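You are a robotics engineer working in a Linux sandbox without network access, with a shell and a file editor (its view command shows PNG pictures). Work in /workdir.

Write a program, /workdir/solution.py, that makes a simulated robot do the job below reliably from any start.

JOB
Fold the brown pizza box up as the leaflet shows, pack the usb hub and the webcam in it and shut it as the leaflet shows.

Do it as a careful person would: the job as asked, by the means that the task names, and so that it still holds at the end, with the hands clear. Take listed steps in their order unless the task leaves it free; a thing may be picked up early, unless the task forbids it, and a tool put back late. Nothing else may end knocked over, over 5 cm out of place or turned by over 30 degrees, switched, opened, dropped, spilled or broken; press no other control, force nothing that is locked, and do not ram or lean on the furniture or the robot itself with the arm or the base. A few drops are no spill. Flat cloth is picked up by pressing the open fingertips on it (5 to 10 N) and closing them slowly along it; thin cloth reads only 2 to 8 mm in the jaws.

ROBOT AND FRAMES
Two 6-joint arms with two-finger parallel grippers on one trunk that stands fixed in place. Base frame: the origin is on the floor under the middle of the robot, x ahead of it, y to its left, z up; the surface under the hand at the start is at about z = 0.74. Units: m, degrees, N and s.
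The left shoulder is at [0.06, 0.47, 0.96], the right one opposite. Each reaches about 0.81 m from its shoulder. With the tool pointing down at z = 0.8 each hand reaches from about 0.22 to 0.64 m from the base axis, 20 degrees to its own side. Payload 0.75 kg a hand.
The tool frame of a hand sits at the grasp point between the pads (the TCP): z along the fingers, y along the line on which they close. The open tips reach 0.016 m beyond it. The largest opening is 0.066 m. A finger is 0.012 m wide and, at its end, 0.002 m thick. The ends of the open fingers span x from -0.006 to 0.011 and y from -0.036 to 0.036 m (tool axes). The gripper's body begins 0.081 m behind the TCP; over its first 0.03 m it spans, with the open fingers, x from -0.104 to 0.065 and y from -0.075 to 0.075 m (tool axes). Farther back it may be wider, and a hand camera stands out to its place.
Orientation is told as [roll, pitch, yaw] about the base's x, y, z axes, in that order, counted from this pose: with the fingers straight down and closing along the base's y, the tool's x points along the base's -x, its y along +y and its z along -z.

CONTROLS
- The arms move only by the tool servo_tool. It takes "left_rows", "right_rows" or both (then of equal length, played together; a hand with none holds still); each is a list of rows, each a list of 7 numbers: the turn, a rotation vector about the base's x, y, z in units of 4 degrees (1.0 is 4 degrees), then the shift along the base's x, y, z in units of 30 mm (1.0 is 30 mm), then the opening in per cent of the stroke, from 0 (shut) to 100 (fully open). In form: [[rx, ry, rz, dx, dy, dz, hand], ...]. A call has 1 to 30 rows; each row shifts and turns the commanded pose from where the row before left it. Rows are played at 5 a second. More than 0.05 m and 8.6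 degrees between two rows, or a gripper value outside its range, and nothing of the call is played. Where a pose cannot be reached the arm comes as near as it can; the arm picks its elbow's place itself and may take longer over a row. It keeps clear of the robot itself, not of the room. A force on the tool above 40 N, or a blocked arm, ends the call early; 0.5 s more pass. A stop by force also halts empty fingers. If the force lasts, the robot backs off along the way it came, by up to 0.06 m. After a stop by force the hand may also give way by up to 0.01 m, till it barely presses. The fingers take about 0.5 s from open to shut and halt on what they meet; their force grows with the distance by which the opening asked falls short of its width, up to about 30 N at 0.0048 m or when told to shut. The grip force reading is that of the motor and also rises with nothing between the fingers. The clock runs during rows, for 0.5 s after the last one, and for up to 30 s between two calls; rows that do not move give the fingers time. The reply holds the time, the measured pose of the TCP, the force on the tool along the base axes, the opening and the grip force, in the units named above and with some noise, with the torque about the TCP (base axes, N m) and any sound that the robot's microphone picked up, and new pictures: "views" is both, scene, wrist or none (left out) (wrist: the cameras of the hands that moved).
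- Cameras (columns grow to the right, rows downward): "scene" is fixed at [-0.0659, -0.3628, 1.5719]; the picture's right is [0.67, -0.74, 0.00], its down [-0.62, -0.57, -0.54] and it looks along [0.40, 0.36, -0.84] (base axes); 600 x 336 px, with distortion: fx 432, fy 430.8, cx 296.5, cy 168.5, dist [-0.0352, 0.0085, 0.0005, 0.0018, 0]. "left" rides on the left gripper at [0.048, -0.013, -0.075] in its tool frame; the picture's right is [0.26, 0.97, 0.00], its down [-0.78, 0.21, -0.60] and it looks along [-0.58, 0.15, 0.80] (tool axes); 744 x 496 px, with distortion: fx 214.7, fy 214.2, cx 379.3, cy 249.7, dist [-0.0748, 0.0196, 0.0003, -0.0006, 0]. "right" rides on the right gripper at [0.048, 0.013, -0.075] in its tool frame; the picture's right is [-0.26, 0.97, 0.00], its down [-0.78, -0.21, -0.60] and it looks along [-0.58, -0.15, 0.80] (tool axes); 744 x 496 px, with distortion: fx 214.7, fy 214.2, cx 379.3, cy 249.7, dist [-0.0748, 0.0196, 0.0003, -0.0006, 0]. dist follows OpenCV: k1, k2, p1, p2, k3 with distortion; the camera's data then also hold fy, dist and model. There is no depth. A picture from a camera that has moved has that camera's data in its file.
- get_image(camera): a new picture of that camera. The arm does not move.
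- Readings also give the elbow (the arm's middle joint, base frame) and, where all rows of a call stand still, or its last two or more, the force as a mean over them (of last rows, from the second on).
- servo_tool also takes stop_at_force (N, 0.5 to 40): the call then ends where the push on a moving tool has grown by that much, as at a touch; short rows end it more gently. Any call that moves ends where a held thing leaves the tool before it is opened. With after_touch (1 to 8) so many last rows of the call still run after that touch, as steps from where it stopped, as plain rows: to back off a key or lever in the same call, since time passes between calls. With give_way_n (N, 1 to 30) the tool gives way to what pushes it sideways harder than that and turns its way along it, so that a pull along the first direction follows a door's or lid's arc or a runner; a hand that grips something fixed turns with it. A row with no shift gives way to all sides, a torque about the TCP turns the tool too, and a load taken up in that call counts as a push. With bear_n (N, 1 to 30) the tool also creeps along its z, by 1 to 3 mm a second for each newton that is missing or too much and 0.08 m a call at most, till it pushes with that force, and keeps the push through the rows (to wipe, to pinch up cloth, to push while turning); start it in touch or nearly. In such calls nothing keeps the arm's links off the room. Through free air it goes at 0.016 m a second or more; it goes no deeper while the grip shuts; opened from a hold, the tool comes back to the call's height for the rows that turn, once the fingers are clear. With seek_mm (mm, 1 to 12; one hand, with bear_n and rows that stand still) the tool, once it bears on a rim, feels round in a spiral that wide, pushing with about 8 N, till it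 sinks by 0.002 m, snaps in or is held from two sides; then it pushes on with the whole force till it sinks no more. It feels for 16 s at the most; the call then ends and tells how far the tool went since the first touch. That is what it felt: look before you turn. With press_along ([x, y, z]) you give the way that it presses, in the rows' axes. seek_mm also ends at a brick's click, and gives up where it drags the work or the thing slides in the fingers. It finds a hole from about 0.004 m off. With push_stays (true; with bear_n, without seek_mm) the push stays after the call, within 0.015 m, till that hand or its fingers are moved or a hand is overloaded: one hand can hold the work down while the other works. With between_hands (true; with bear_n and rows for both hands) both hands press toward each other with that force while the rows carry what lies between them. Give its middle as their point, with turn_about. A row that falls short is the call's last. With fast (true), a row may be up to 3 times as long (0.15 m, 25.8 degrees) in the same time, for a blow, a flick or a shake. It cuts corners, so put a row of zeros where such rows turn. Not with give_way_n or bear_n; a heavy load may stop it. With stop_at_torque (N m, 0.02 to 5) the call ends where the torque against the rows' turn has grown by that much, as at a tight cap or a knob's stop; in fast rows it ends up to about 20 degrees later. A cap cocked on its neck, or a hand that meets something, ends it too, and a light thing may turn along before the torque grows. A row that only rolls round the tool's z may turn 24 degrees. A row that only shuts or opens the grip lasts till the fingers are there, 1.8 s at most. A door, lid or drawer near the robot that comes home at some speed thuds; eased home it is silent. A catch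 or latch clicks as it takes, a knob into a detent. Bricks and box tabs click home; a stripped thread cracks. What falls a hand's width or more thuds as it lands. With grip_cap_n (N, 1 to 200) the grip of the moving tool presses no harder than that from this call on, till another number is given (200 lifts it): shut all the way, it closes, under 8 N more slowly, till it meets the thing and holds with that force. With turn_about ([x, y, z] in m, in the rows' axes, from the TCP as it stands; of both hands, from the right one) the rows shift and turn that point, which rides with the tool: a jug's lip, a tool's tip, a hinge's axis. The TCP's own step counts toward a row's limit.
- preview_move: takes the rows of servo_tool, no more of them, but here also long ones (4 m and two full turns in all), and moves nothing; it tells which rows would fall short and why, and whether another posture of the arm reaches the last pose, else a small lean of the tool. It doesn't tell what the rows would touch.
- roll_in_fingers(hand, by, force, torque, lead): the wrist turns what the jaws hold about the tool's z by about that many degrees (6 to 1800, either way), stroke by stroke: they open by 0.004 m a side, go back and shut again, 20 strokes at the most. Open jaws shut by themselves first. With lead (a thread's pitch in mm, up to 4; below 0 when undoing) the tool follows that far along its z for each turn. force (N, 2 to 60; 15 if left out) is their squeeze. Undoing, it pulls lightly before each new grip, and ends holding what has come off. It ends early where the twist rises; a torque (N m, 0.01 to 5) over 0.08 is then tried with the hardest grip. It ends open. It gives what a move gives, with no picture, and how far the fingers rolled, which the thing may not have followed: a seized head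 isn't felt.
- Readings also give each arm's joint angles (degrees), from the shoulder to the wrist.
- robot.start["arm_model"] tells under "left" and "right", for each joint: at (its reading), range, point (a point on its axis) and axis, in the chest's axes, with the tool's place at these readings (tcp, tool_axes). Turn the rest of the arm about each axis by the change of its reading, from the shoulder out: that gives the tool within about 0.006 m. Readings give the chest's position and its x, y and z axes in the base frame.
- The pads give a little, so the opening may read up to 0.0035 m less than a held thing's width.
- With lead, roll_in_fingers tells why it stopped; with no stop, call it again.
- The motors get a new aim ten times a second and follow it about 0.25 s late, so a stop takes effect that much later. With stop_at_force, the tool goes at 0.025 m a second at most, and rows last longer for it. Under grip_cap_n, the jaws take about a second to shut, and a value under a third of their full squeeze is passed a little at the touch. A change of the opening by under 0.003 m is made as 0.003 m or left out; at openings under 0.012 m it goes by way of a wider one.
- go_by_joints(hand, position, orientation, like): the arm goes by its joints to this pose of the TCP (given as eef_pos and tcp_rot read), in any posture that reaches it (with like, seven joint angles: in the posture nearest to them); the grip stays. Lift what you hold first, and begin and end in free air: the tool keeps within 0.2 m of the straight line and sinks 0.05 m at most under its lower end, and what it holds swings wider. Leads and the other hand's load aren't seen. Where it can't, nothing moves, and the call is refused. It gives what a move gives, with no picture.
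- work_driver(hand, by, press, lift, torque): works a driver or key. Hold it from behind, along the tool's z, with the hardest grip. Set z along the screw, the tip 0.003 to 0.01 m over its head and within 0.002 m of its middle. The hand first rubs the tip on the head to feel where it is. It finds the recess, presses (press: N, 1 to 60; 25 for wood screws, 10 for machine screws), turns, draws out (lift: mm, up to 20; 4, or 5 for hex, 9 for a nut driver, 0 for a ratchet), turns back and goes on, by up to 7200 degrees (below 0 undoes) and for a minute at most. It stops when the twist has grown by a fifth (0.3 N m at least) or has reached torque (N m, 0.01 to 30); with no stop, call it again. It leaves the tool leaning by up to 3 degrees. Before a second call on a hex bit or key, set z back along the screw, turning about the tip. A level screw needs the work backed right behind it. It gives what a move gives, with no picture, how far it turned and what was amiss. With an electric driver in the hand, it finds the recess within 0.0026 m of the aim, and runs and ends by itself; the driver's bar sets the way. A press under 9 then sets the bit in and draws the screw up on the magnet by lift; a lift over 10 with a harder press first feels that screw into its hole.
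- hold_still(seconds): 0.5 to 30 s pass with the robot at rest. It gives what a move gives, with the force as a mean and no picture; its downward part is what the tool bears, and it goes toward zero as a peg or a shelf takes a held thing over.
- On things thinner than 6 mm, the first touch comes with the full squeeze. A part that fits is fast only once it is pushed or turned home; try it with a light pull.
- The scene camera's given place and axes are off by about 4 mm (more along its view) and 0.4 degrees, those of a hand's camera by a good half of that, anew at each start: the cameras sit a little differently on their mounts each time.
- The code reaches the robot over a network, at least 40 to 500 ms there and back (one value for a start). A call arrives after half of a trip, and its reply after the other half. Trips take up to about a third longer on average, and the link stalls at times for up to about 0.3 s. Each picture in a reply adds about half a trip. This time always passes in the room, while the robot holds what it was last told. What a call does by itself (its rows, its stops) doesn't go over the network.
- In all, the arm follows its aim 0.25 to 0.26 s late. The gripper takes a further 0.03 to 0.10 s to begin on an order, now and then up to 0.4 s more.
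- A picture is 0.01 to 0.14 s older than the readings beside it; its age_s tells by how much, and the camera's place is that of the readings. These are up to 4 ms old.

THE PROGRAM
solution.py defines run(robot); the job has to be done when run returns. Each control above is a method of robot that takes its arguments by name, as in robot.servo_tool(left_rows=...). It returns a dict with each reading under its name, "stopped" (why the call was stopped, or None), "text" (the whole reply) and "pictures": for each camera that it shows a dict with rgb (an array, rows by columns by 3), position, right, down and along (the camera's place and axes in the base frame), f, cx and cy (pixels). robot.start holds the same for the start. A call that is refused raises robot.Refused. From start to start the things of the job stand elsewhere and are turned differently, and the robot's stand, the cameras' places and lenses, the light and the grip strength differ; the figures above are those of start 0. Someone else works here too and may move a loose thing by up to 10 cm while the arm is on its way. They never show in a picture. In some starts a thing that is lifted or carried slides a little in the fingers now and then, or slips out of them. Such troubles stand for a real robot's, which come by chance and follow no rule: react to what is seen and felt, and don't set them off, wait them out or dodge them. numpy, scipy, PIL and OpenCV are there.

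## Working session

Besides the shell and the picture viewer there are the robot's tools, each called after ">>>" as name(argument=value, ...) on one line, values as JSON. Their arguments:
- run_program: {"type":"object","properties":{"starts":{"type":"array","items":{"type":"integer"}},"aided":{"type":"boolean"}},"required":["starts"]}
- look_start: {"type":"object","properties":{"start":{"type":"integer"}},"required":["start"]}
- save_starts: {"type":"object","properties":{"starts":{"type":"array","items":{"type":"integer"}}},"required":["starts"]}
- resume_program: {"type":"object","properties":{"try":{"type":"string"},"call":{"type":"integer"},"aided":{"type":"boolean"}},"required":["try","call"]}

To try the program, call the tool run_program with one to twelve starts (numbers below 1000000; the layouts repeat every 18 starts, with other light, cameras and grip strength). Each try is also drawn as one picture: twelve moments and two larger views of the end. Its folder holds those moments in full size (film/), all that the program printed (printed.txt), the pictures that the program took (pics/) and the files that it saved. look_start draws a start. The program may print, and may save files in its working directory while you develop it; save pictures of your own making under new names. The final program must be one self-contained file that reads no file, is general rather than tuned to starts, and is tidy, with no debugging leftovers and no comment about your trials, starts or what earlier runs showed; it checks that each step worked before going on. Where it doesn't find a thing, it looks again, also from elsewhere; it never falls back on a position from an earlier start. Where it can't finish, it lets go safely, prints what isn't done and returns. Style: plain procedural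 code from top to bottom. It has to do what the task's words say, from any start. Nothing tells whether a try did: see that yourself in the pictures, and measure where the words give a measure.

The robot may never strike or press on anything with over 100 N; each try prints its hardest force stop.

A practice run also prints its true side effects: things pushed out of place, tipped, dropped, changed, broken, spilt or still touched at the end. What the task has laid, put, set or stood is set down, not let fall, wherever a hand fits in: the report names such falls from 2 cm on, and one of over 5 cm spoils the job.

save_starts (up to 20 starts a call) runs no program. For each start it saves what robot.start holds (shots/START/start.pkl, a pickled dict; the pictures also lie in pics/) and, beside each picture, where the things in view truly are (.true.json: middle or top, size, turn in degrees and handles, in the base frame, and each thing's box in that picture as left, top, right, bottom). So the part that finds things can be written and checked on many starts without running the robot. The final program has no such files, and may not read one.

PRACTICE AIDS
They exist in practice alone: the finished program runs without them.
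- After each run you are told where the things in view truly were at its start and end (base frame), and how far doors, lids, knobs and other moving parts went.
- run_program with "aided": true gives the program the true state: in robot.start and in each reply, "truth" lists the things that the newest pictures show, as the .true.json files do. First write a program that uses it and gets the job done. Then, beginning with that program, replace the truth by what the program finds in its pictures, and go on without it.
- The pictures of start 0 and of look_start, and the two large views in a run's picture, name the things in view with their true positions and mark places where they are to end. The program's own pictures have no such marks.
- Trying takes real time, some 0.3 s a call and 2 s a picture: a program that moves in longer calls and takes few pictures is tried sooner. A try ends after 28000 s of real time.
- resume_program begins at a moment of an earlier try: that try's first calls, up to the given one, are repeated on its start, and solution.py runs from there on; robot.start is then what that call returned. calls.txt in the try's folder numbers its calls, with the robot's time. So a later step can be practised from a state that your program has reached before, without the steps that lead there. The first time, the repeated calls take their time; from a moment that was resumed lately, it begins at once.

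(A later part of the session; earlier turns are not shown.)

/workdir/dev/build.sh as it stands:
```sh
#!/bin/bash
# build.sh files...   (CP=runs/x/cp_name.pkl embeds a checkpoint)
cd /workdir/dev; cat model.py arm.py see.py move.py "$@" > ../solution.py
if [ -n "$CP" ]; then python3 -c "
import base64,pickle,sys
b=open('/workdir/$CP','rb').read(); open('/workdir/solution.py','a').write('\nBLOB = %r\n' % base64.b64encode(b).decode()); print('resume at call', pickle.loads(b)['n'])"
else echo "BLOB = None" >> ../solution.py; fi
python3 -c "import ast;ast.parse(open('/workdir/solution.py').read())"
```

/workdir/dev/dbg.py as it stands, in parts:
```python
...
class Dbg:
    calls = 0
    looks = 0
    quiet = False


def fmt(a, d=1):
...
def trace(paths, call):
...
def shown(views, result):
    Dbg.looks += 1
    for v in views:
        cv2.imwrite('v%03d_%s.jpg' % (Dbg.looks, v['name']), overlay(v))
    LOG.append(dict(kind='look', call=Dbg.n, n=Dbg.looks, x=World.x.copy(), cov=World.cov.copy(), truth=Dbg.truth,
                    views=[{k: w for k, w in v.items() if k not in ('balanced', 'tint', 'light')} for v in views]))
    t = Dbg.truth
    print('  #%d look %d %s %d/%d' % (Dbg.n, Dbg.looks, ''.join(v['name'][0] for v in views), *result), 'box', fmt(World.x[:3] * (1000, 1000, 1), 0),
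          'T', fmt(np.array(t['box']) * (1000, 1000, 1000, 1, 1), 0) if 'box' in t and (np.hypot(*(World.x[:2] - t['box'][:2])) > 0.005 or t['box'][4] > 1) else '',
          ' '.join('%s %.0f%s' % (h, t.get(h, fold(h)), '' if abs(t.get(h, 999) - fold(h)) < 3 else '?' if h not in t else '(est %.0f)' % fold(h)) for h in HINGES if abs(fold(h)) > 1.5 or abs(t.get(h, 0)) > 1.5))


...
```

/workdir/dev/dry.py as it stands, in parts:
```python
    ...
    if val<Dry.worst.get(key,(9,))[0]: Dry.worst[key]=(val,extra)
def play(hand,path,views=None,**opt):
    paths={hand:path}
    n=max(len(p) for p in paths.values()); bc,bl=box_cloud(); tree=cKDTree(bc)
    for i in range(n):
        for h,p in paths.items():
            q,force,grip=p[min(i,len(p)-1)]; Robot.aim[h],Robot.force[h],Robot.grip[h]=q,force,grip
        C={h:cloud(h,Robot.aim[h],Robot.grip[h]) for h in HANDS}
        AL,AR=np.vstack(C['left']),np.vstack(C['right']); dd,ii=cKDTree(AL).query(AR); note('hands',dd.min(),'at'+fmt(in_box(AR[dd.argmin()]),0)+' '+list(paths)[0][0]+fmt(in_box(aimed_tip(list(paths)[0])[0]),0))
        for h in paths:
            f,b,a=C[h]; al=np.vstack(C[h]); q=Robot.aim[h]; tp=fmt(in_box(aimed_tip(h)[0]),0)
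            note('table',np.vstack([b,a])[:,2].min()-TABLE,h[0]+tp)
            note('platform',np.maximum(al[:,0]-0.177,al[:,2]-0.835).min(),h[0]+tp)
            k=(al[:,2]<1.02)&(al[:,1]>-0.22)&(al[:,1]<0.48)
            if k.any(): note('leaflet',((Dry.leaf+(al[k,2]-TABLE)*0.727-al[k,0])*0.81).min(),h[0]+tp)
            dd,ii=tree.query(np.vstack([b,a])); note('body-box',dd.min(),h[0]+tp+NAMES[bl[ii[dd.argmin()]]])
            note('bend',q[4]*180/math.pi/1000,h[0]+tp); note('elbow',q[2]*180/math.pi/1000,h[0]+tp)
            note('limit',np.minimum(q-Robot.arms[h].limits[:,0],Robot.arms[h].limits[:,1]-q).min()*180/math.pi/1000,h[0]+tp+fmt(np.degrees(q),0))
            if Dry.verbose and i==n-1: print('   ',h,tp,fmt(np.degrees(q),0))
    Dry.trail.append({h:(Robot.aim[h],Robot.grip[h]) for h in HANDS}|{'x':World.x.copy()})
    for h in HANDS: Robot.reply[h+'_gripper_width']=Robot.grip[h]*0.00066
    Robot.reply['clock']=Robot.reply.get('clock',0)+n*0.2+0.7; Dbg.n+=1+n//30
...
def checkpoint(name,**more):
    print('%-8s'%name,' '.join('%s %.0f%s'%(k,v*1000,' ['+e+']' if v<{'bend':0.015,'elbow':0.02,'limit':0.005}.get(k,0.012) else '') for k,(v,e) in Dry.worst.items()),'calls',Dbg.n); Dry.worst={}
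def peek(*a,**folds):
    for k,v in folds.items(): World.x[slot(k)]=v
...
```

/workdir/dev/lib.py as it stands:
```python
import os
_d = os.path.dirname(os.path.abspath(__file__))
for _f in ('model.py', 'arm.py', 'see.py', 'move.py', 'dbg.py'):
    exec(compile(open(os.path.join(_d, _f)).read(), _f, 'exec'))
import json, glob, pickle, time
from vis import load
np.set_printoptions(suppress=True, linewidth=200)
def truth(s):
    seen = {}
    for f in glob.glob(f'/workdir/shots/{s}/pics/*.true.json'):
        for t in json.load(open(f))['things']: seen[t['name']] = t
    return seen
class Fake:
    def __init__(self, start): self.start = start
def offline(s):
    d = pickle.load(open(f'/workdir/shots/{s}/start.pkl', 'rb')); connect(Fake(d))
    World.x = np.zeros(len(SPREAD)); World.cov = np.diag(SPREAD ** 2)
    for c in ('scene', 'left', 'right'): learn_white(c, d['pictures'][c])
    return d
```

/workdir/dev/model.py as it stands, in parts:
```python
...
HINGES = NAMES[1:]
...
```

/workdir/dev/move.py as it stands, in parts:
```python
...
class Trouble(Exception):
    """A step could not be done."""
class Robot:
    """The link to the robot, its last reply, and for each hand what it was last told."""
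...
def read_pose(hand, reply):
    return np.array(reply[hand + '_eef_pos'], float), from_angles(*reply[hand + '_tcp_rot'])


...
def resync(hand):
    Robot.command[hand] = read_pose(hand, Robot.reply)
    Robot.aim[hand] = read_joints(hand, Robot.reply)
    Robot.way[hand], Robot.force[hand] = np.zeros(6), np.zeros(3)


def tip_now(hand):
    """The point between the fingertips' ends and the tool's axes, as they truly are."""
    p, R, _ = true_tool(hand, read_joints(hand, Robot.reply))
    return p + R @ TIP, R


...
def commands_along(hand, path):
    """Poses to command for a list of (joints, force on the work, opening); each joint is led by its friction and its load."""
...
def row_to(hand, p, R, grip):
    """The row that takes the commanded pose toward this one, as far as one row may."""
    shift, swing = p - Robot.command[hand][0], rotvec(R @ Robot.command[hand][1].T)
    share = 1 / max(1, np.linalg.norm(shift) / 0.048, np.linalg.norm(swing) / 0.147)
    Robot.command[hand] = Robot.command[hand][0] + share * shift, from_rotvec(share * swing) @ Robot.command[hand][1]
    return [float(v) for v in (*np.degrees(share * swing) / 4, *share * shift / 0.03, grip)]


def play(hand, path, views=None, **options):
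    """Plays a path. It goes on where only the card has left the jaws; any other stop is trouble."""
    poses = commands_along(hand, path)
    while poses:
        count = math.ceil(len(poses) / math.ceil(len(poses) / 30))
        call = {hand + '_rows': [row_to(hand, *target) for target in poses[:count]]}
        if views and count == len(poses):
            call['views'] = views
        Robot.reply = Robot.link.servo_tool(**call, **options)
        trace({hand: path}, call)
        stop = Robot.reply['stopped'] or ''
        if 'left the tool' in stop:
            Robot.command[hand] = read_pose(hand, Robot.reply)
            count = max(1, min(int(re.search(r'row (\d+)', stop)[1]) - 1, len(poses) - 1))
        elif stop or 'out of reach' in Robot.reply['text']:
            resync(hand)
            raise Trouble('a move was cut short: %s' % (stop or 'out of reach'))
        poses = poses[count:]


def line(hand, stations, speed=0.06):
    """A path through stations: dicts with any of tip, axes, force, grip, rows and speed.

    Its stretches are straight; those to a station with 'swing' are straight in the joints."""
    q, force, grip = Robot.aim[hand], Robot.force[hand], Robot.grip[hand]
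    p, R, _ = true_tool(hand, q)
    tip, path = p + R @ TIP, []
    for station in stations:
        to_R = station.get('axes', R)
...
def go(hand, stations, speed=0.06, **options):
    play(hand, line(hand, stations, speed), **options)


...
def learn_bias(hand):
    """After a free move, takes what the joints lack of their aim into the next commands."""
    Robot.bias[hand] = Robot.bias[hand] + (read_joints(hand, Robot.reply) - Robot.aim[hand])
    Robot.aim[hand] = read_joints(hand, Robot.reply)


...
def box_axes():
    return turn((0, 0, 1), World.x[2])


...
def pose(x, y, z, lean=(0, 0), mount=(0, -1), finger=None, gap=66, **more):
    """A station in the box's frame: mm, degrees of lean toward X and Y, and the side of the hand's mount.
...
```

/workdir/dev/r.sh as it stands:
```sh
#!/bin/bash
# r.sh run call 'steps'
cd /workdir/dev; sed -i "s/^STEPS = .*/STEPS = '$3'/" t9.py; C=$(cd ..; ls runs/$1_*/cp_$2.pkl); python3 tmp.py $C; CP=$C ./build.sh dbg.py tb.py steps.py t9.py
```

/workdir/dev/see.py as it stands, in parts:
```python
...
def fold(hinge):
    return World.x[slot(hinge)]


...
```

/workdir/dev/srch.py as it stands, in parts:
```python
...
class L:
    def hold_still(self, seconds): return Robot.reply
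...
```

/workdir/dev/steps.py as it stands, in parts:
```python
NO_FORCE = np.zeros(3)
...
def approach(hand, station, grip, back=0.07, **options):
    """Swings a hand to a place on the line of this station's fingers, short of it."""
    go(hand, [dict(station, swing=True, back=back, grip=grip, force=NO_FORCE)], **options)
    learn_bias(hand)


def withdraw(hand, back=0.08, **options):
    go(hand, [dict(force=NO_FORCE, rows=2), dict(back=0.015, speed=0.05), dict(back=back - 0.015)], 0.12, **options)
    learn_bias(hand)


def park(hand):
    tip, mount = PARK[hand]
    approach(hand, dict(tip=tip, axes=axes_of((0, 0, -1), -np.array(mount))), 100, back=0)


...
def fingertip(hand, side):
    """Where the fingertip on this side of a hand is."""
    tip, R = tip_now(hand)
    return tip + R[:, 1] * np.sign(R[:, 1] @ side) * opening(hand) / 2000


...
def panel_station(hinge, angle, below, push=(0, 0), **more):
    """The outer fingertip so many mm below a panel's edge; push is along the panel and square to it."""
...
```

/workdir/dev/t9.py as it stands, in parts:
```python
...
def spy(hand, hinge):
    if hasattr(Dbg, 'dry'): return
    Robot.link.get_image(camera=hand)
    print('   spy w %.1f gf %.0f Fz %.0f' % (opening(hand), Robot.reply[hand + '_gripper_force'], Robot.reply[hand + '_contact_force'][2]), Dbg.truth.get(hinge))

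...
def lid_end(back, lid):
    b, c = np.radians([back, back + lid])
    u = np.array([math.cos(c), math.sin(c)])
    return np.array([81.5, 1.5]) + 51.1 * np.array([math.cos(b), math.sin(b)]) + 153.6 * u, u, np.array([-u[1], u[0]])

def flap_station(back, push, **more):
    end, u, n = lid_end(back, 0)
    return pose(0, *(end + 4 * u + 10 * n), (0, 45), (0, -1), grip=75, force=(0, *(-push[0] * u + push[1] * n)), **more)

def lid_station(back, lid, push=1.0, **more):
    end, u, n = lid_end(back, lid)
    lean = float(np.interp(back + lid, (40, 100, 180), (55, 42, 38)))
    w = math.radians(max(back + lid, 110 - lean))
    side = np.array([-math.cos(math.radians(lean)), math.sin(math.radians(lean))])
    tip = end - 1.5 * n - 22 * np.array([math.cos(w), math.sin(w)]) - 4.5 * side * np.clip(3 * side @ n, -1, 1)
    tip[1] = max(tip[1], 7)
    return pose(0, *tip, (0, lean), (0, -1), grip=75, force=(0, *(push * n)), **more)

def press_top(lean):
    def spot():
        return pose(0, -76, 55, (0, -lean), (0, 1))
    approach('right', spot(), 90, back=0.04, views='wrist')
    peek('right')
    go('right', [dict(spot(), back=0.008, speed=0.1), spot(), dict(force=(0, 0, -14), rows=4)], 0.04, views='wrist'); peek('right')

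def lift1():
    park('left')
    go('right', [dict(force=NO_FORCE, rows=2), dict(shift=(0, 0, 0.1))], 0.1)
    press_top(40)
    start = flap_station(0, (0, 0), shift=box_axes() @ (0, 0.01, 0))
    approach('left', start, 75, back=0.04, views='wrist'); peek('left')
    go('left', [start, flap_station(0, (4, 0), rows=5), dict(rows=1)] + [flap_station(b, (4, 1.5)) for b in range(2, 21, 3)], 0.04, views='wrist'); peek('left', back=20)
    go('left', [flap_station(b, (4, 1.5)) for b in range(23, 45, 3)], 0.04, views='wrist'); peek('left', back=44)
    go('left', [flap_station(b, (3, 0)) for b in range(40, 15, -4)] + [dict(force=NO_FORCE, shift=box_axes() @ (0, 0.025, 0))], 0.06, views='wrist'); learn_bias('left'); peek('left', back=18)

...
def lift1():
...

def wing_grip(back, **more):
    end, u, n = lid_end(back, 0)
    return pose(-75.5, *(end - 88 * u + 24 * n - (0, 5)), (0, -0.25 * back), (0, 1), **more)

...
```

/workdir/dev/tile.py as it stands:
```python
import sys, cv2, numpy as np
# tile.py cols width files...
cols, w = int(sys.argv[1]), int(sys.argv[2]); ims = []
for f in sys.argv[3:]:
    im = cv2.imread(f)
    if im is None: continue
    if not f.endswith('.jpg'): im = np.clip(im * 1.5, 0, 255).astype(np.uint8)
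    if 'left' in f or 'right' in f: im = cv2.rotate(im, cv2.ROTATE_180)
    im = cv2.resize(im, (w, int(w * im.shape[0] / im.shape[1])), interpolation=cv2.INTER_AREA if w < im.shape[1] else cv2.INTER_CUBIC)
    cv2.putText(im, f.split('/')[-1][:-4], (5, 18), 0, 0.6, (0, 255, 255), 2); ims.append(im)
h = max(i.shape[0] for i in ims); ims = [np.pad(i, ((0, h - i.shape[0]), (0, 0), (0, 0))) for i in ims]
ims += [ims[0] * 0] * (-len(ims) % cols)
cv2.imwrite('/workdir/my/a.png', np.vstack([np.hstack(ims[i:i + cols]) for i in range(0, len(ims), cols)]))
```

View /workdir/my/a.png

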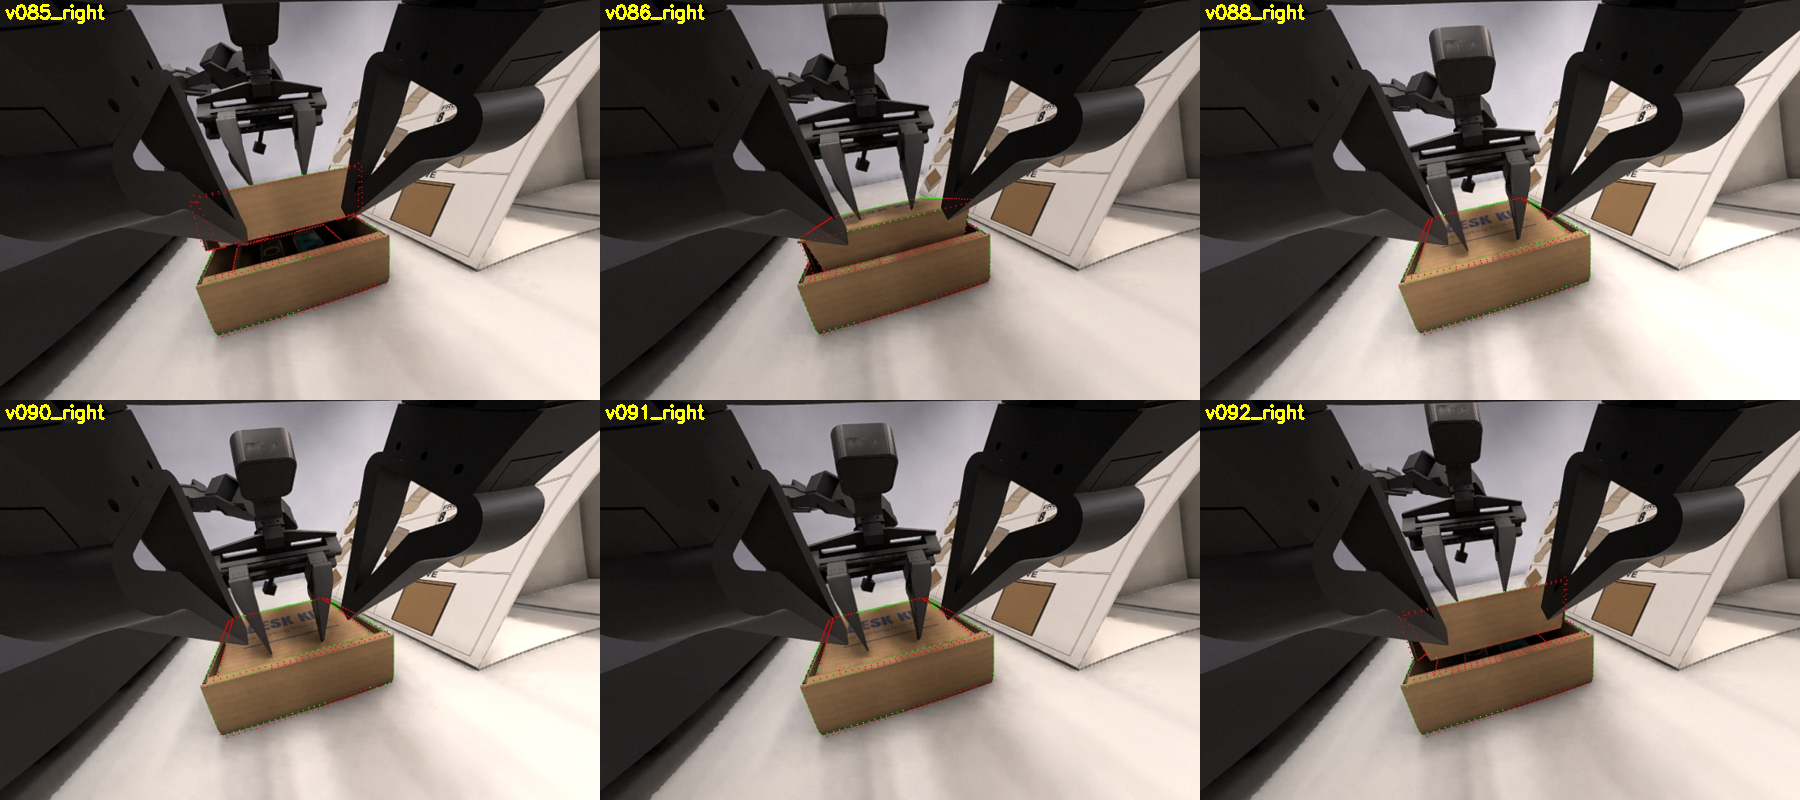

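```bash
cd /workdir/dev
python3 - <<'E'
s=open('move.py').read()
a=s.index('def play(hand, path'); b=s.index('def line(hand')
s=s[:a]+'''def play(paths, views=None, **options):
    """Plays a path for one hand or for both. It goes on where only the card has left the jaws; any other stop is trouble."""
    total = max(len(path) for path in paths.values())
    poses = {hand: commands_along(hand, path + path[-1:] * (total - len(path))) for hand, path in paths.items()}
    done = 0
    while done < total:
        count = math.ceil((total - done) / math.ceil((total - done) / 30))
        call = {hand + '_rows': [row_to(hand, *target) for target in poses[hand][done:done + count]] for hand in paths}
        if views and done + count == total:
            call['views'] = views
        Robot.reply = Robot.link.servo_tool(**call, **options)
        trace(paths, call)
        stop = Robot.reply['stopped'] or ''
        if 'left the tool' in stop:
            for hand in paths:
                Robot.command[hand] = read_pose(hand, Robot.reply)
            count = max(1, min(int(re.search(r'row (\\d+)', stop)[1]) - 1, total - done - 1))
        elif stop or 'out of reach' in Robot.reply['text']:
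            for hand in paths:
                resync(hand)
            raise Trouble('a move was cut short: %s' % (stop or 'out of reach'))
        done += count


'''+s[b:]
s=s.replace("    play(hand, line(hand, stations, speed), **options)\n","""    play({hand: line(hand, stations, speed)}, **options)


def go_both(left, right, **options):
    \"\"\"Moves both hands together, a row for each station.\"\"\"
    play({'left': line('left', left, 1), 'right': line('right', right, 1)}, **options)
""")
open('move.py','w').write(s)
s=open('dry.py').read()
s=s.replace("def play(hand,path,views=None,**opt):\n    paths={hand:path}\n","def play(paths,views=None,**opt):\n")
open('dry.py','w').write(s)
s=open('t9.py').read()
a=s.index('def flap_station'); b=s.index('def lid_station'); s=s[:a]+s[b:]
a=s.index('def lift1():'); b=s.index('def wing_grip'); s=s[:a]+s[b:]
s=s.replace("def lid_station(back, lid, push=1.0, **more):","def lid_station(back, lid, push=1.0, inset=22, along=0, **more):").replace("- 22 * np.array([math.cos(w)","- inset * np.array([math.cos(w)").replace("force=(0, *(push * n))","force=(0, *(push * n + along * u))")
s+='''
def flap118():
    hinge, most = 'flap', 116
    go('left', [panel_station(hinge, a, 12, (0, 2.5)) for a in range(75, most + 1, 6)] + [dict(rows=2)], 0.05); spy('left', hinge)
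    go('left', [panel_station(hinge, a, 12) for a in range(most - 5, 40, -10)] + [dict(back=0.05)], 0.06, views='wrist')
    learn_bias('left'); peek('left', flap=62)
    park('left')
    go('right', [dict(force=NO_FORCE, rows=2), dict(shift=(0, 0, 0.1))], 0.1)
    press_top(40)

def lift2():
    b = fold('back')
    go('left', [lid_station(b - 3, 0, 0, shift=box_axes() @ (0, 0.02, 0)), lid_station(b - 3, 0, 0)] + [lid_station(a, 0) for a in np.arange(b, 60, 4)], 0.06, views='wrist'); peek('left', back=60)
    go('left', [lid_station(a, 0) for a in np.arange(62, 91, 4)] + [lid_station(90, a) for a in range(4, 21, 4)], 0.06, views='wrist'); peek('left', back=90, lid=20)
    go('left', [lid_station(90, a, 0.5, np.interp(a, (24, 50), (22, 40))) for a in range(24, 53, 4)], 0.05, views='wrist'); peek('left', lid=56)

def tuck_station(lid, flap, push, radius=25, **more):
    end, u, n = lid_end(90, lid)
    a = math.radians(90 + lid + flap)
    along, inward = np.array([math.cos(a), math.sin(a)]), np.array([-math.sin(a), math.cos(a)])
    return pose(0, *(end + radius * along - 3 * inward), (0, -52), (0, 1), grip=75, force=(0, *(push * u * -1)), **more)

def tuck():
    withdraw('right', 0.05, views='wrist'); peek('right')
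    learn_bias('left')
    go('left', [lid_station(90, a, 0.3, 40) for a in (58, 62, 66)] + [dict(rows=2)], 0.04, views='wrist'); peek('left', 'right', lid=66)
    lid, flap = fold('lid'), fold('flap')
    go('right', [tuck_station(lid, flap, 0, back=0.035), tuck_station(lid, flap, 0, back=0.012)], 0.06, views='wrist'); learn_bias('right'); peek('right')
    checkpoint('tuck0')
    lid, flap = fold('lid'), fold('flap')
    fs = np.linspace(flap, 178 - lid, 10)
    shares = np.linspace(0, 1, 10)
    go('right', [tuck_station(lid, flap, 0)], 0.04)
    go_both([lid_station(90, 66, 0.3 + 3 * t, 40, 2.5 * t) for t in shares] + [dict()] * 2, [tuck_station(lid, f, 3.5 * t) for f, t in zip(fs, shares)] + [dict()] * 2, views='wrist'); peek('left', 'right', flap=178 - lid)
    ls = np.linspace(0, 1, 10)[1:]
    go_both([lid_station(90, 66 + t * (79 - lid), 3.3, 40, 2.5) for t in ls] + [dict()] * 2, [tuck_station(lid + t * (79 - lid), 178 - lid - t * (79 - lid), 3.5, 25 - 3 * t) for t in ls] + [dict()] * 2, views='wrist'); peek('left', 'right', lid=79, flap=99)
    go('right', [dict(force=NO_FORCE, rows=2), dict(shift=box_axes() @ (0, -0.03, 0.01))], 0.04, views='wrist'); learn_bias('right'); peek('right')

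def close():
    go('left', [lid_station(90, a, 3, 40) for a in range(80, 93, 2)] + [dict(force=(0, 0, -10), rows=3), dict(rows=5)], 0.04, views='wrist'); peek('left', 'right', lid=92, flap=88)
    checkpoint('down')
    go('left', [dict(force=NO_FORCE, rows=2), dict(shift=(0, 0, 0.03)), dict(shift=(0, 0.05, 0.08)), dict(rows=3)], 0.04, views='wrist'); peek('left', 'right')
    Robot.reply = Robot.link.hold_still(seconds=20); peek('right')
'''
open('t9.py','w').write(s)
E
./r.sh 051 185 'flap118 lift1 lift2 tuck close'
```

```text
flap118  hands 27 table 51 platform 107 leaflet 83 body-box 32 bend 36 elbow 63 limit 16 calls 7
lift1    hands 102 table 71 platform 46 leaflet 113 body-box 1 [l(-76 171 76)flap] bend 47 elbow 63 limit 22 calls 14
lift2    hands 63 table 37 platform 120 leaflet 94 body-box 1 [l(-0 68 180)flap] bend 41 elbow 65 limit 23 calls 17
tuck0    hands 38 table 81 platform 116 leaflet 117 body-box 41 bend 36 elbow 60 limit 21 calls 20
tuck     hands 28 table 64 platform 116 leaflet 119 body-box 44 bend 42 elbow 57 limit 17 calls 24
down     hands 53 table 82 platform 119 leaflet 120 body-box 26 bend 40 elbow 55 limit 14 calls 25
close    hands 52 table 82 platform 119 leaflet 120 body-box 30 bend 40 elbow 55 limit 14 calls 26

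resume at call 185
```

>>> resume_program(try="051_start12", call=185, aided=true)

```text
start 12: the program ran to its end; ended at 693 s after 33 calls; force stops 0; side effects: kit flap is still touched; picture: runs/056_start12/film.png
truly, at the start (base frame, m): brown pizza box middle [0.358, 0.087, 0.741], turned -5.0 degrees; usb hub middle [0.35, -0.286, 0.748], turned -26.0 degrees; brown pizza box inside top [0.358, 0.088, 0.743], turned -5.0 degrees; webcam middle [0.286, -0.18, 0.749], turned -42.0 degrees; brown pizza box front wall middle [0.349, -0.02, 0.741], turned to -0.0 degrees (shut 90.0, open 0.0); brown pizza box left side middle [0.251, 0.096, 0.741], turned to -0.0 degrees (shut 90.0, open 0.0); brown pizza box wall top middle [0.346, -0.049, 0.741], turned to -0.0 degrees (shut 90.0, open 0.0); brown pizza box right side middle [0.465, 0.077, 0.741], turned to -0.0 degrees (shut 90.0, open 0.0); brown pizza box left front ear middle [0.242, -0.011, 0.741], turned to -0.0 degrees (shut 90.0, open 0.0); brown pizza box inner wall middle [0.344, -0.077, 0.741], turned to -0.0 degrees (shut 90.0, open 0.0); brown pizza box back wall middle [0.368, 0.194, 0.741], turned to -0.0 degrees (shut 90.0, open 0.0); brown pizza box right front ear middle [0.455, -0.03, 0.741], turned to -0.0 degrees (shut 90.0, open 0.0); brown pizza box left back ear middle [0.261, 0.202, 0.741], turned to 0.0 degrees (shut 90.0, open 0.0); brown pizza box right back ear middle [0.474, 0.184, 0.741], turned to 0.0 degrees (shut 90.0, open 0.0); hard disk middle [0.405, -0.398, 0.789], turned -90.0 degrees; leaflet middle [0.625, 0.015, 0.873], turned -89.0 degrees
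truly, at the end (base frame, m): brown pizza box middle [0.37, -0.082, 0.741], turned 0.0 degrees; brown pizza box inside top [0.37, -0.08, 0.743], turned 0.0 degrees; brown pizza box lid flap middle [0.37, -0.17, 0.814], turned to 1.6 degrees (shut 90.0, open 0.0); brown pizza box wall top middle [0.37, -0.16, 0.793], turned to 85.2 degrees (shut 90.0, open 0.0); brown pizza box front wall middle [0.37, -0.164, 0.767], turned to 89.5 degrees (shut 90.0, open 0.0); brown pizza box lid middle [0.371, -0.074, 0.802], turned to 85.7 degrees (shut 90.0, open 0.0); brown pizza box right lid wing middle [0.446, -0.079, 0.783], turned to 95.6 degrees (shut 90.0, open 0.0); brown pizza box left lid wing middle [0.293, -0.079, 0.783], turned to 89.0 degrees (shut 90.0, open 0.0); brown pizza box right side middle [0.452, -0.082, 0.767], turned to 89.9 degrees (shut 90.0, open 0.0); brown pizza box left side middle [0.289, -0.082, 0.767], turned to 89.2 degrees (shut 90.0, open 0.0); brown pizza box back wall middle [0.371, 0.001, 0.767], turned to 87.0 degrees (shut 90.0, open 0.0); brown pizza box right back ear middle [0.424, -0.003, 0.767], turned to 89.4 degrees (shut 90.0, open 0.0); brown pizza box left back ear middle [0.317, -0.003, 0.767], turned to 89.4 degrees (shut 90.0, open 0.0); hard disk middle [0.405, -0.398, 0.789], turned -90.0 degrees; memory module middle [0.288, -0.398, 0.769], turned -90.0 degrees; slotted holder middle [0.337, -0.42, 0.754], turned -90.0 degrees
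truly, parts that move: brown pizza box front wall turns from 90 (shut) to 0 (open) degrees: -0 at the start, -0 to 90.5 on the way, 89.5 at the end; brown pizza box left side turns from 90 (shut) to 0 (open) degrees: -0 at the start, -0 to 89.2 on the way, 89.2 at the end; brown pizza box wall top turns from 90 (shut) to 0 (open) degrees: -0 at the start, -0 to 85.2 on the way, 85.2 at the end; brown pizza box right side turns from 90 (shut) to 0 (open) degrees: -0 at the start, -0 to 90 on the way, 89.9 at the end; brown pizza box left front ear turns from 90 (shut) to 0 (open) degrees: -0 at the start, -0 to -0 on the way, -0 at the end; brown pizza box inner wall turns from 90 (shut) to 0 (open) degrees: -0 at the start, -0 to 98.4 on the way, 94 at the end; brown pizza box back wall turns from 90 (shut) to 0 (open) degrees: -0 at the start, -0.5 to 90.5 on the way, 87 at the end; brown pizza box right front ear turns from 90 (shut) to 0 (open) degrees: -0 at the start, -0 to -0 on the way, -0 at the end
 box (371 -92 -1) T  front 90 top 82 inner 97 back 11 lid -2 flap 59 side+ 90 fear+ 90? bear+ 87 wing+ 96 side- 89 fear- 90? bear- 88 wing- 89
  #200 look 81 l 25/108 box (372 -91 -1) T  front 90 top 82 inner 97 back 11 lid -3 flap 50 side+ 90 fear+ 90? bear+ 87 wing+ 96 side- 89 fear- 90? bear- 88 wing- 89
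== checkpoint lift1 at call 200
  #202 look 82 l 65/207 box (375 -89 -1) T  front 90 top 82 inner 97 back 52 lid 9 flap 50 side+ 90 fear+ 90? bear+ 87 wing+ 96 side- 89 fear- 90? bear- 88 wing- 89
  #203 look 83 l 43/153 box (375 -88 -1) T  front 90 top 82 inner 97 back 90 lid 22 flap 50 side+ 90 fear+ 90? bear+ 90 wing+ 96 side- 89 fear- 90? bear- 90 wing- 89
  #204 look 84 l 26/112 box (376 -88 -0) T  front 90 top 82 inner 97 back 90 lid 56 flap 50 side+ 90 fear+ 90? bear+ 90 wing+ 96 side- 89 fear- 90? bear- 90 wing- 89
== checkpoint lift2 at call 204
  #205 look 85 r 74/541 box (372 -90 -0) T  front 90 top 82 inner 97 back 90 lid 57 flap 50 side+ 90 fear+ 90? bear+ 90 wing+ 96 side- 89 fear- 90? bear- 90 wing- 89
  #207 look 86 lr 84/554 box (372 -96 -1) T  front 90 top 82 inner 97 back 90 lid 65 flap 50 side+ 90 fear+ 90? bear+ 90 wing+ 96 side- 89 fear- 90? bear- 90 wing- 89
  #208 look 87 r 43/435 box (372 -98 -1) T  front 90 top 82 inner 97 back 90 lid 65 flap 50 side+ 90 fear+ 90? bear+ 90 wing+ 96 side- 89 fear- 90? bear- 90 wing- 89
== checkpoint tuck0 at call 208
  #210 look 88 lr 62/300 box (371 -89 -1) T  front 90 top 82 inner 97 back 86 lid 75 flap 70 side+ 90 fear+ 90? bear+ 90? wing+ 96 side- 89 fear- 90? bear- 89 wing- 89
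  #211 look 89 lr 96/295 box (369 -82 -0) T  front 90 top 82 inner 97 back 87 lid 87 flap 44 side+ 90 fear+ 90? bear+ 90? wing+ 96 side- 89 fear- 90? bear- 89 wing- 89
  #212 look 90 r 85/251 box (369 -83 -0) T  front 90 top 82 inner 97 back 88 lid 87 flap 45 side+ 90 fear+ 90? bear+ 90? wing+ 96 side- 89 fear- 90? bear- 89 wing- 89
== checkpoint tuck at call 212
  #214 look 91 lr 147/442 box (370 -84 -0) T  front 89 top 85 inner 94 back 90 lid 89 flap -18 side+ 90 fear+ 90? bear+ 90? wing+ 96 side- 89 fear- 90? bear- 93 wing- 89
== checkpoint down at call 214
  #216 look 92 lr 163/498 box (370 -83 -0) T  front 90 top 85 inner 94 back 87 lid 86 flap 2 side+ 90 fear+ 90? bear+ 89 wing+ 96 side- 89 fear- 90? bear- 89 wing- 89
  #218 look 93 r 84/381 box (370 -83 -0) T  front 90 top 85 inner 94 back 87 lid 86 flap 2 side+ 90 fear+ 90? bear+ 89 wing+ 96 side- 89 fear- 90? bear- 89 wing- 89
== checkpoint close at call 218
```

```bash
cd /workdir/dev; python3 rd.py 056 204 212 | cut -c1-150 | grep -v look; python3 tile.py 3 600 ../runs/056_start12/v08[6789]_right.jpg ../runs/056_start12/v088_left.jpg ../runs/056_start12/v093_right.jpg
```

```text
204 646s l (-0 -7 114) miss (-0 0 -10) lean (2 40) w 50 gf 0 F (-7 10 2) cmd (-0 -0 -0) 
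205 648s r (-8 -113 93) miss (-1 -0 -0) lean (-0 -40) w 59 gf 0 F (5 4 -5) cmd (0 0 0) 
206 650s l (1 -22 102) miss (1 2 -1) lean (0 39) w 50 gf 0 F (-7 11 2) cmd (-0 -0 -0) 
208 652s r (-1 -92 113) miss (-1 -1 -5) lean (0 -52) w 50 gf 0 F (-5 -4 2) cmd (0 0 0) 
209 653s r (0 -81 112) miss (0 0 1) lean (0 -52) w 50 gf 0 F (-5 -3 3) cmd (0 0 0) 
210 656s l (-11 -30 100) miss (-11 -6 -3) lean (1 39) w 50 gf 0 F (0 1 3) cmd (-0 -4 -2) 
210 656s r (-3 -58 94) miss (-3 3 0) lean (0 -52) w 50 gf 0 F (-5 -6 3) cmd (0 3 -2) 
211 660s l (-13 -38 70) miss (-13 -4 -6) lean (1 38) w 50 gf 0 F (-8 12 3) cmd (-0 -3 -3) 
211 660s r (-4 -66 65) miss (-4 7 5) lean (1 -52) w 49 gf 0 F (1 -0 5) cmd (0 3 -1) 
212 662s r (4 -110 73) miss (3 0 3) lean (-1 -52) w 50 gf 0 F (6 3 -5) cmd (0 0 0) 
```

View /workdir/my/a.png

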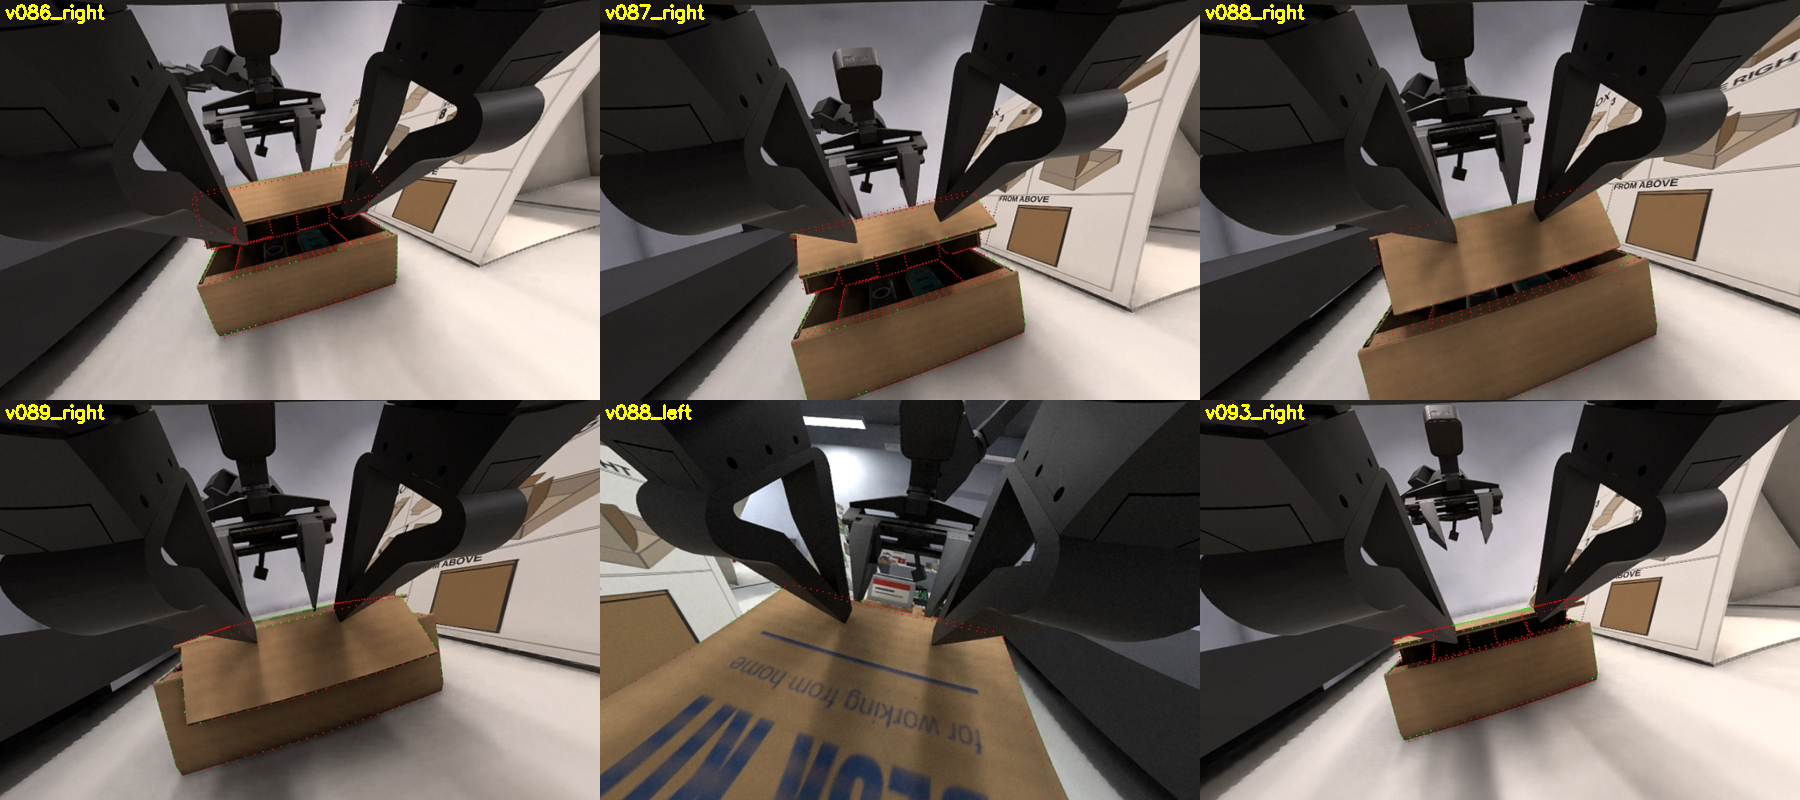

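```bash
cd /workdir/dev; python3 - <<'E'
s=open('t9.py').read()
a=s.index('def tuck_station'); s=s[:a]
s+='''
def lift2():
    b = fold('back')
    go('left', [lid_station(b - 3, 0, 0, shift=box_axes() @ (0, 0.02, 0)), lid_station(b - 3, 0, 0)] + [lid_station(a, 0) for a in np.arange(b, 91, 4)] + [lid_station(90, 9), dict(rows=15)], 0.06, views='wrist'); peek('left', back=90, lid=9)
    go('left', [lid_station(a, 0, 0) for a in np.arange(85, 30, -6)] + [dict(back=0.04)], 0.08, views='wrist'); learn_bias('left'); peek('left', back=42, lid=0)

def corner_station(back, lid, down=0, forward=0, **more):
    """The left hand astride the lid's crease: one fingertip on the lid and, from about 65 degrees on, the other behind the back wall."""
    end, u, n = lid_end(back, lid)
    front = end - 96 * u - 2.5 * n
    span = np.array([83.5, 40]) - front
    gap, lean = min(66, np.linalg.norm(span)), min(38, math.degrees(math.atan2(-span[1], span[0])))
    return pose(0, *front, (0, lean), (1, 0), (0, -1), gap, grip=gap / 0.66, force=(0, *(down * n - (forward, 0))), **more)

def tuck_station(lid, flap, push, radius=31, **more):
    end, u, n = lid_end(90, lid)
    a = math.radians(90 + lid + flap)
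    along, inward = np.array([math.cos(a), math.sin(a)]), np.array([-math.sin(a), math.cos(a)])
    return pose(0, *(end + radius * along - 3 * inward), (0, -50), (0, 1), grip=75, force=(0, *(push * u * -1)), **more)

def lower():
    b = fold('back')
    start = corner_station(b - 8, 0)
    approach('left', start, 100, back=0.05, views='wrist'); peek('left')
    go('left', [start] + [corner_station(a, 0, 1) for a in np.arange(b, 90, 6)] + [corner_station(90, a, 2) for a in range(0, 63, 5)] + [dict(rows=2)], 0.05, views='wrist'); peek('left', back=90, lid=60)
    withdraw('right', 0.05, views='wrist'); peek('right')

def tuck():
    lid, flap = fold('lid'), fold('flap')
    go('right', [tuck_station(lid, flap, 0, back=0.04), tuck_station(lid, flap, 0, back=0.012)], 0.06, views='wrist'); learn_bias('right'); peek('right')
    checkpoint('tuck0')
    lid, flap = fold('lid'), fold('flap')
    go('right', [tuck_station(lid, flap, 0)], 0.04)
    shares = np.linspace(0, 1, 12)
    lids, flaps = lid + (71 - lid) * shares, flap + (106 - flap) * shares
    go_both([corner_station(90, 60, 1, 3.5 * t) for t in shares] + [dict()] * 2, [tuck_station(l, f, 3.5 * t) for l, f, t in zip(lids, flaps, shares)] + [dict()] * 2, views='wrist'); peek('left', 'right', lid=71, flap=106)
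    push = 3.5
    for _ in range(3):
        lack = (fingertip('left', box_axes()[:, 1]) - tip_now('right')[0]) @ box_axes()[:, 1] * 1000 - 153
        print('   lack %.1f' % lack)
        if lack < 2: break
        push += lack / 6
        go_both([corner_station(90, 60, 1, push)] * 4, [tuck_station(71, 106, push)] * 4, views='wrist'); peek('left', 'right')
    go_both([corner_station(90, 60 + 17 * t, 1 + t, push) for t in shares] + [dict()] * 2, [tuck_station(71 + 6.5 * t, 106 - 6 * t, push) for t in shares] + [dict()] * 2, views='wrist'); peek('left', 'right', lid=77, flap=100)
    go_both([corner_station(90, 77 + 5 * t, 2 + 10 * t, push) for t in shares] + [dict()] * 2, [dict()], views='wrist'); peek('left', 'right', lid=80, flap=96)
    go_both([corner_station(90, 82, 12 - 8 * t, push * (1 - t)) for t in shares[::2]], [dict(force=NO_FORCE, rows=4), dict(shift=box_axes() @ (0, -0.03, 0.01), rows=3)], views='wrist'); learn_bias('right'); peek('right')

def close():
    if fold('flap') < 80: raise Trouble('flap is out')
    go('left', [corner_station(90, a, 8) for a in range(83, 93, 2)] + [dict(rows=5)], 0.04, views='wrist'); peek('left', 'right', lid=92, flap=88)
    checkpoint('down')
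    go('left', [dict(force=NO_FORCE, rows=2), dict(shift=(0, 0.004, 0.03), grip=100), dict(shift=(0, 0.03, 0.08)), dict(rows=3)], 0.04, views='wrist'); peek('left', 'right')
    Robot.reply = Robot.link.hold_still(seconds=20); peek('right')
'''
open('t9.py','w').write(s)
s=open('dbg.py').read()
s=s.replace("for h in HINGES if abs(fold(h)) > 1.5 or abs(t.get(h, 0)) > 1.5))","for h in HINGES if h in t and abs(t[h] - Dbg.last.get(h, 0)) > 1.5 or h in t and abs(t[h] - fold(h)) >= 3))\n    Dbg.last.update({h: t[h] for h in HINGES if h in t and abs(t[h] - Dbg.last.get(h, 0)) > 1.5})")
s=s.replace("    quiet = False\n","    quiet = False\n    last = {}\n")
open('dbg.py','w').write(s)
E
./r.sh 056 lift1 'lift2 lower tuck close'
```

```text
lift2    hands 123 table 6 [l(-0 274 7)] platform 127 leaflet 72 body-box 33 bend 42 elbow 83 limit 18 calls 4
lower    hands 112 table 69 platform 117 leaflet 72 body-box 0 [l(-0 164 74)flap] bend 34 elbow 83 limit 28 calls 8
tuck0    hands 129 table 127 platform 118 leaflet 149 body-box 98 bend 43 elbow 124 limit 51 calls 9
   lack 0.3
tuck     hands 96 table 63 platform 119 leaflet 86 body-box 48 bend 35 elbow 66 limit 22 calls 14
down     hands 119 table 113 platform 135 leaflet 94 body-box 73 bend 51 elbow 56 limit 17 calls 15
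close    hands 119 table 121 platform 135 leaflet 96 body-box 74 bend 61 elbow 56 limit 17 calls 16

resume at call 200
```

```bash
cd /workdir/dev; python3 - <<'E'
s=open('t9.py').read()
s=s.replace('''    front = end - 96 * u - 2.5 * n
    span = np.array([83.5, 40]) - front
    gap, lean = min(66, np.linalg.norm(span)), min(38, math.degrees(math.atan2(-span[1], span[0])))
''','''    slope = math.radians(max(back + lid, 60))
    front = end - np.interp(lid, (4, 20), (20, 96)) * np.array([math.cos(slope), math.sin(slope)]) - 2.5 * n
    span = np.array([83.5, 40]) - front
    gap, lean = min(66, np.linalg.norm(span)), np.interp(back + lid, (45, 110, 140), (55, 45, 38))
    lean = min(lean, math.degrees(math.atan2(-span[1], span[0]))) if lid > 45 else lean
''')
s=s.replace("[corner_station(90, a, 2) for a in range(0, 63, 5)]","[corner_station(90, a, 1.5) for a in range(0, 63, 4)]")
open('t9.py','w').write(s)
E
./r.sh 056 lift1 'lift2 lower tuck close'
```

```text
lift2    hands 123 table 6 [l(-0 274 7)] platform 127 leaflet 72 body-box 33 bend 42 elbow 83 limit 18 calls 4
lower    hands 112 table 64 platform 117 leaflet 71 body-box 1 [l(-0 115 161)flap] bend 34 elbow 83 limit 28 calls 8
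tuck0    hands 129 table 127 platform 118 leaflet 149 body-box 98 bend 43 elbow 124 limit 51 calls 9
   lack 0.3
tuck     hands 96 table 63 platform 119 leaflet 86 body-box 48 bend 35 elbow 66 limit 22 calls 14
down     hands 119 table 113 platform 135 leaflet 94 body-box 73 bend 51 elbow 56 limit 17 calls 15
close    hands 119 table 121 platform 135 leaflet 96 body-box 74 bend 61 elbow 56 limit 17 calls 16

resume at call 200
```

>>> resume_program(try="056_start12", call=200, aided=true)

```text
start 12: the program ran to its end; ended at 716 s after 20 calls; force stops 0; side effects: none; picture: runs/057_start12/film.png
truly, at the start (base frame, m): brown pizza box middle [0.358, 0.087, 0.741], turned -5.0 degrees; usb hub middle [0.35, -0.286, 0.748], turned -26.0 degrees; brown pizza box inside top [0.358, 0.088, 0.743], turned -5.0 degrees; webcam middle [0.286, -0.18, 0.749], turned -42.0 degrees; brown pizza box front wall middle [0.349, -0.02, 0.741], turned to -0.0 degrees (shut 90.0, open 0.0); brown pizza box left side middle [0.251, 0.096, 0.741], turned to -0.0 degrees (shut 90.0, open 0.0); brown pizza box wall top middle [0.346, -0.049, 0.741], turned to -0.0 degrees (shut 90.0, open 0.0); brown pizza box right side middle [0.465, 0.077, 0.741], turned to -0.0 degrees (shut 90.0, open 0.0); brown pizza box left front ear middle [0.242, -0.011, 0.741], turned to -0.0 degrees (shut 90.0, open 0.0); brown pizza box inner wall middle [0.344, -0.077, 0.741], turned to -0.0 degrees (shut 90.0, open 0.0); brown pizza box back wall middle [0.368, 0.194, 0.741], turned to -0.0 degrees (shut 90.0, open 0.0); brown pizza box right front ear middle [0.455, -0.03, 0.741], turned to -0.0 degrees (shut 90.0, open 0.0); brown pizza box left back ear middle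 [0.261, 0.202, 0.741], turned to 0.0 degrees (shut 90.0, open 0.0); brown pizza box right back ear middle [0.474, 0.184, 0.741], turned to 0.0 degrees (shut 90.0, open 0.0); hard disk middle [0.405, -0.398, 0.789], turned -90.0 degrees; leaflet middle [0.625, 0.015, 0.873], turned -89.0 degrees
truly, at the end (base frame, m): brown pizza box middle [0.372, -0.118, 0.741], turned 0.0 degrees; brown pizza box inside top [0.372, -0.117, 0.743], turned 0.0 degrees; brown pizza box wall top middle [0.372, -0.197, 0.793], turned to 82.2 degrees (shut 90.0, open 0.0); brown pizza box front wall middle [0.372, -0.2, 0.767], turned to 89.5 degrees (shut 90.0, open 0.0); brown pizza box inner wall middle [0.372, -0.193, 0.768], turned to 96.9 degrees (shut 90.0, open 0.0); brown pizza box lid flap middle [0.372, -0.189, 0.766], turned to 85.4 degrees (shut 90.0, open 0.0); brown pizza box left front ear middle [0.32, -0.197, 0.767], turned to 89.6 degrees (shut 90.0, open 0.0); brown pizza box lid middle [0.372, -0.111, 0.79], turned to 94.3 degrees (shut 90.0, open 0.0); brown pizza box left lid wing middle [0.295, -0.114, 0.77], turned to 89.0 degrees (shut 90.0, open 0.0); brown pizza box left side middle [0.291, -0.118, 0.767], turned to 89.7 degrees (shut 90.0, open 0.0); brown pizza box right side middle [0.454, -0.118, 0.767], turned to 89.9 degrees (shut 90.0, open 0.0); brown pizza box back wall middle [0.372, -0.036, 0.767], turned to 87.7 degrees (shut 90.0, open 0.0); brown pizza box left back ear middle [0.319, -0.04, 0.767], turned to 89.5 degrees (shut 90.0, open 0.0); hard disk middle [0.405, -0.398, 0.789], turned -90.0 degrees; memory module middle [0.288, -0.398, 0.769], turned -90.0 degrees; slotted holder middle [0.337, -0.42, 0.754], turned -90.0 degrees
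truly, parts that move: brown pizza box front wall turns from 90 (shut) to 0 (open) degrees: -0 at the start, -0 to 90.5 on the way, 89.5 at the end; brown pizza box left side turns from 90 (shut) to 0 (open) degrees: -0 at the start, -0 to 89.7 on the way, 89.7 at the end; brown pizza box wall top turns from 90 (shut) to 0 (open) degrees: -0 at the start, -0 to 82.2 on the way, 82.2 at the end; brown pizza box right side turns from 90 (shut) to 0 (open) degrees: -0 at the start, -0 to 89.9 on the way, 89.9 at the end; brown pizza box left front ear turns from 90 (shut) to 0 (open) degrees: -0 at the start, -0 to 89.6 on the way, 89.6 at the end; brown pizza box inner wall turns from 90 (shut) to 0 (open) degrees: -0 at the start, -0 to 97.1 on the way, 96.9 at the end; brown pizza box back wall turns from 90 (shut) to 0 (open) degrees: -0 at the start, -0.1 to 90.5 on the way, 87.7 at the end; brown pizza box right front ear turns from 90 (shut) to 0 (open) degrees: -0 at the start, -0 to -0 on the way, -0 at the end
  #203 look 82 l 55/182 box (375 -89 -1) T  front 90 top 82 inner 97 back 90 lid 12 flap 50 side+ 90 bear+ 90 wing+ 96 side- 89 bear- 90 wing- 89
  #204 look 83 l 39/205 box (374 -89 -1) T  back 39 lid 0 bear+ 87 bear- 88
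== checkpoint lift2 at call 204
  #205 look 84 l 37/176 box (373 -89 -0) T  
  #207 look 85 l 50/170 box (373 -88 -1) T  back 90 lid 62 bear+ 90 bear- 90
  #208 look 86 r 60/544 box (372 -91 -1) T  
== checkpoint lower at call 208
  #209 look 87 r 65/521 box (371 -93 -1) T  
== checkpoint tuck0 at call 209
  #211 look 88 lr 110/546 box (369 -93 -0) T  lid 65 flap 109
   lack -3.6
  #212 look 89 lr 93/462 box (369 -103 -0) T  lid 70 flap 114
  #213 look 90 lr 78/354 box (368 -111 -0) T  lid 79 flap 133
  #214 look 91 r 116/277 box (369 -115 -1) T  back 88 lid 92 flap 88
== checkpoint tuck at call 214
  #216 look 92 lr 163/500 box (370 -116 -0) T  back 90
== checkpoint down at call 216
  #218 look 93 lr 244/635 box (371 -119 -0) T  back 88 lid 94 flap 85 fear- 90
  #220 look 94 r 98/266 box (371 -119 -0) T  
== checkpoint close at call 220
```

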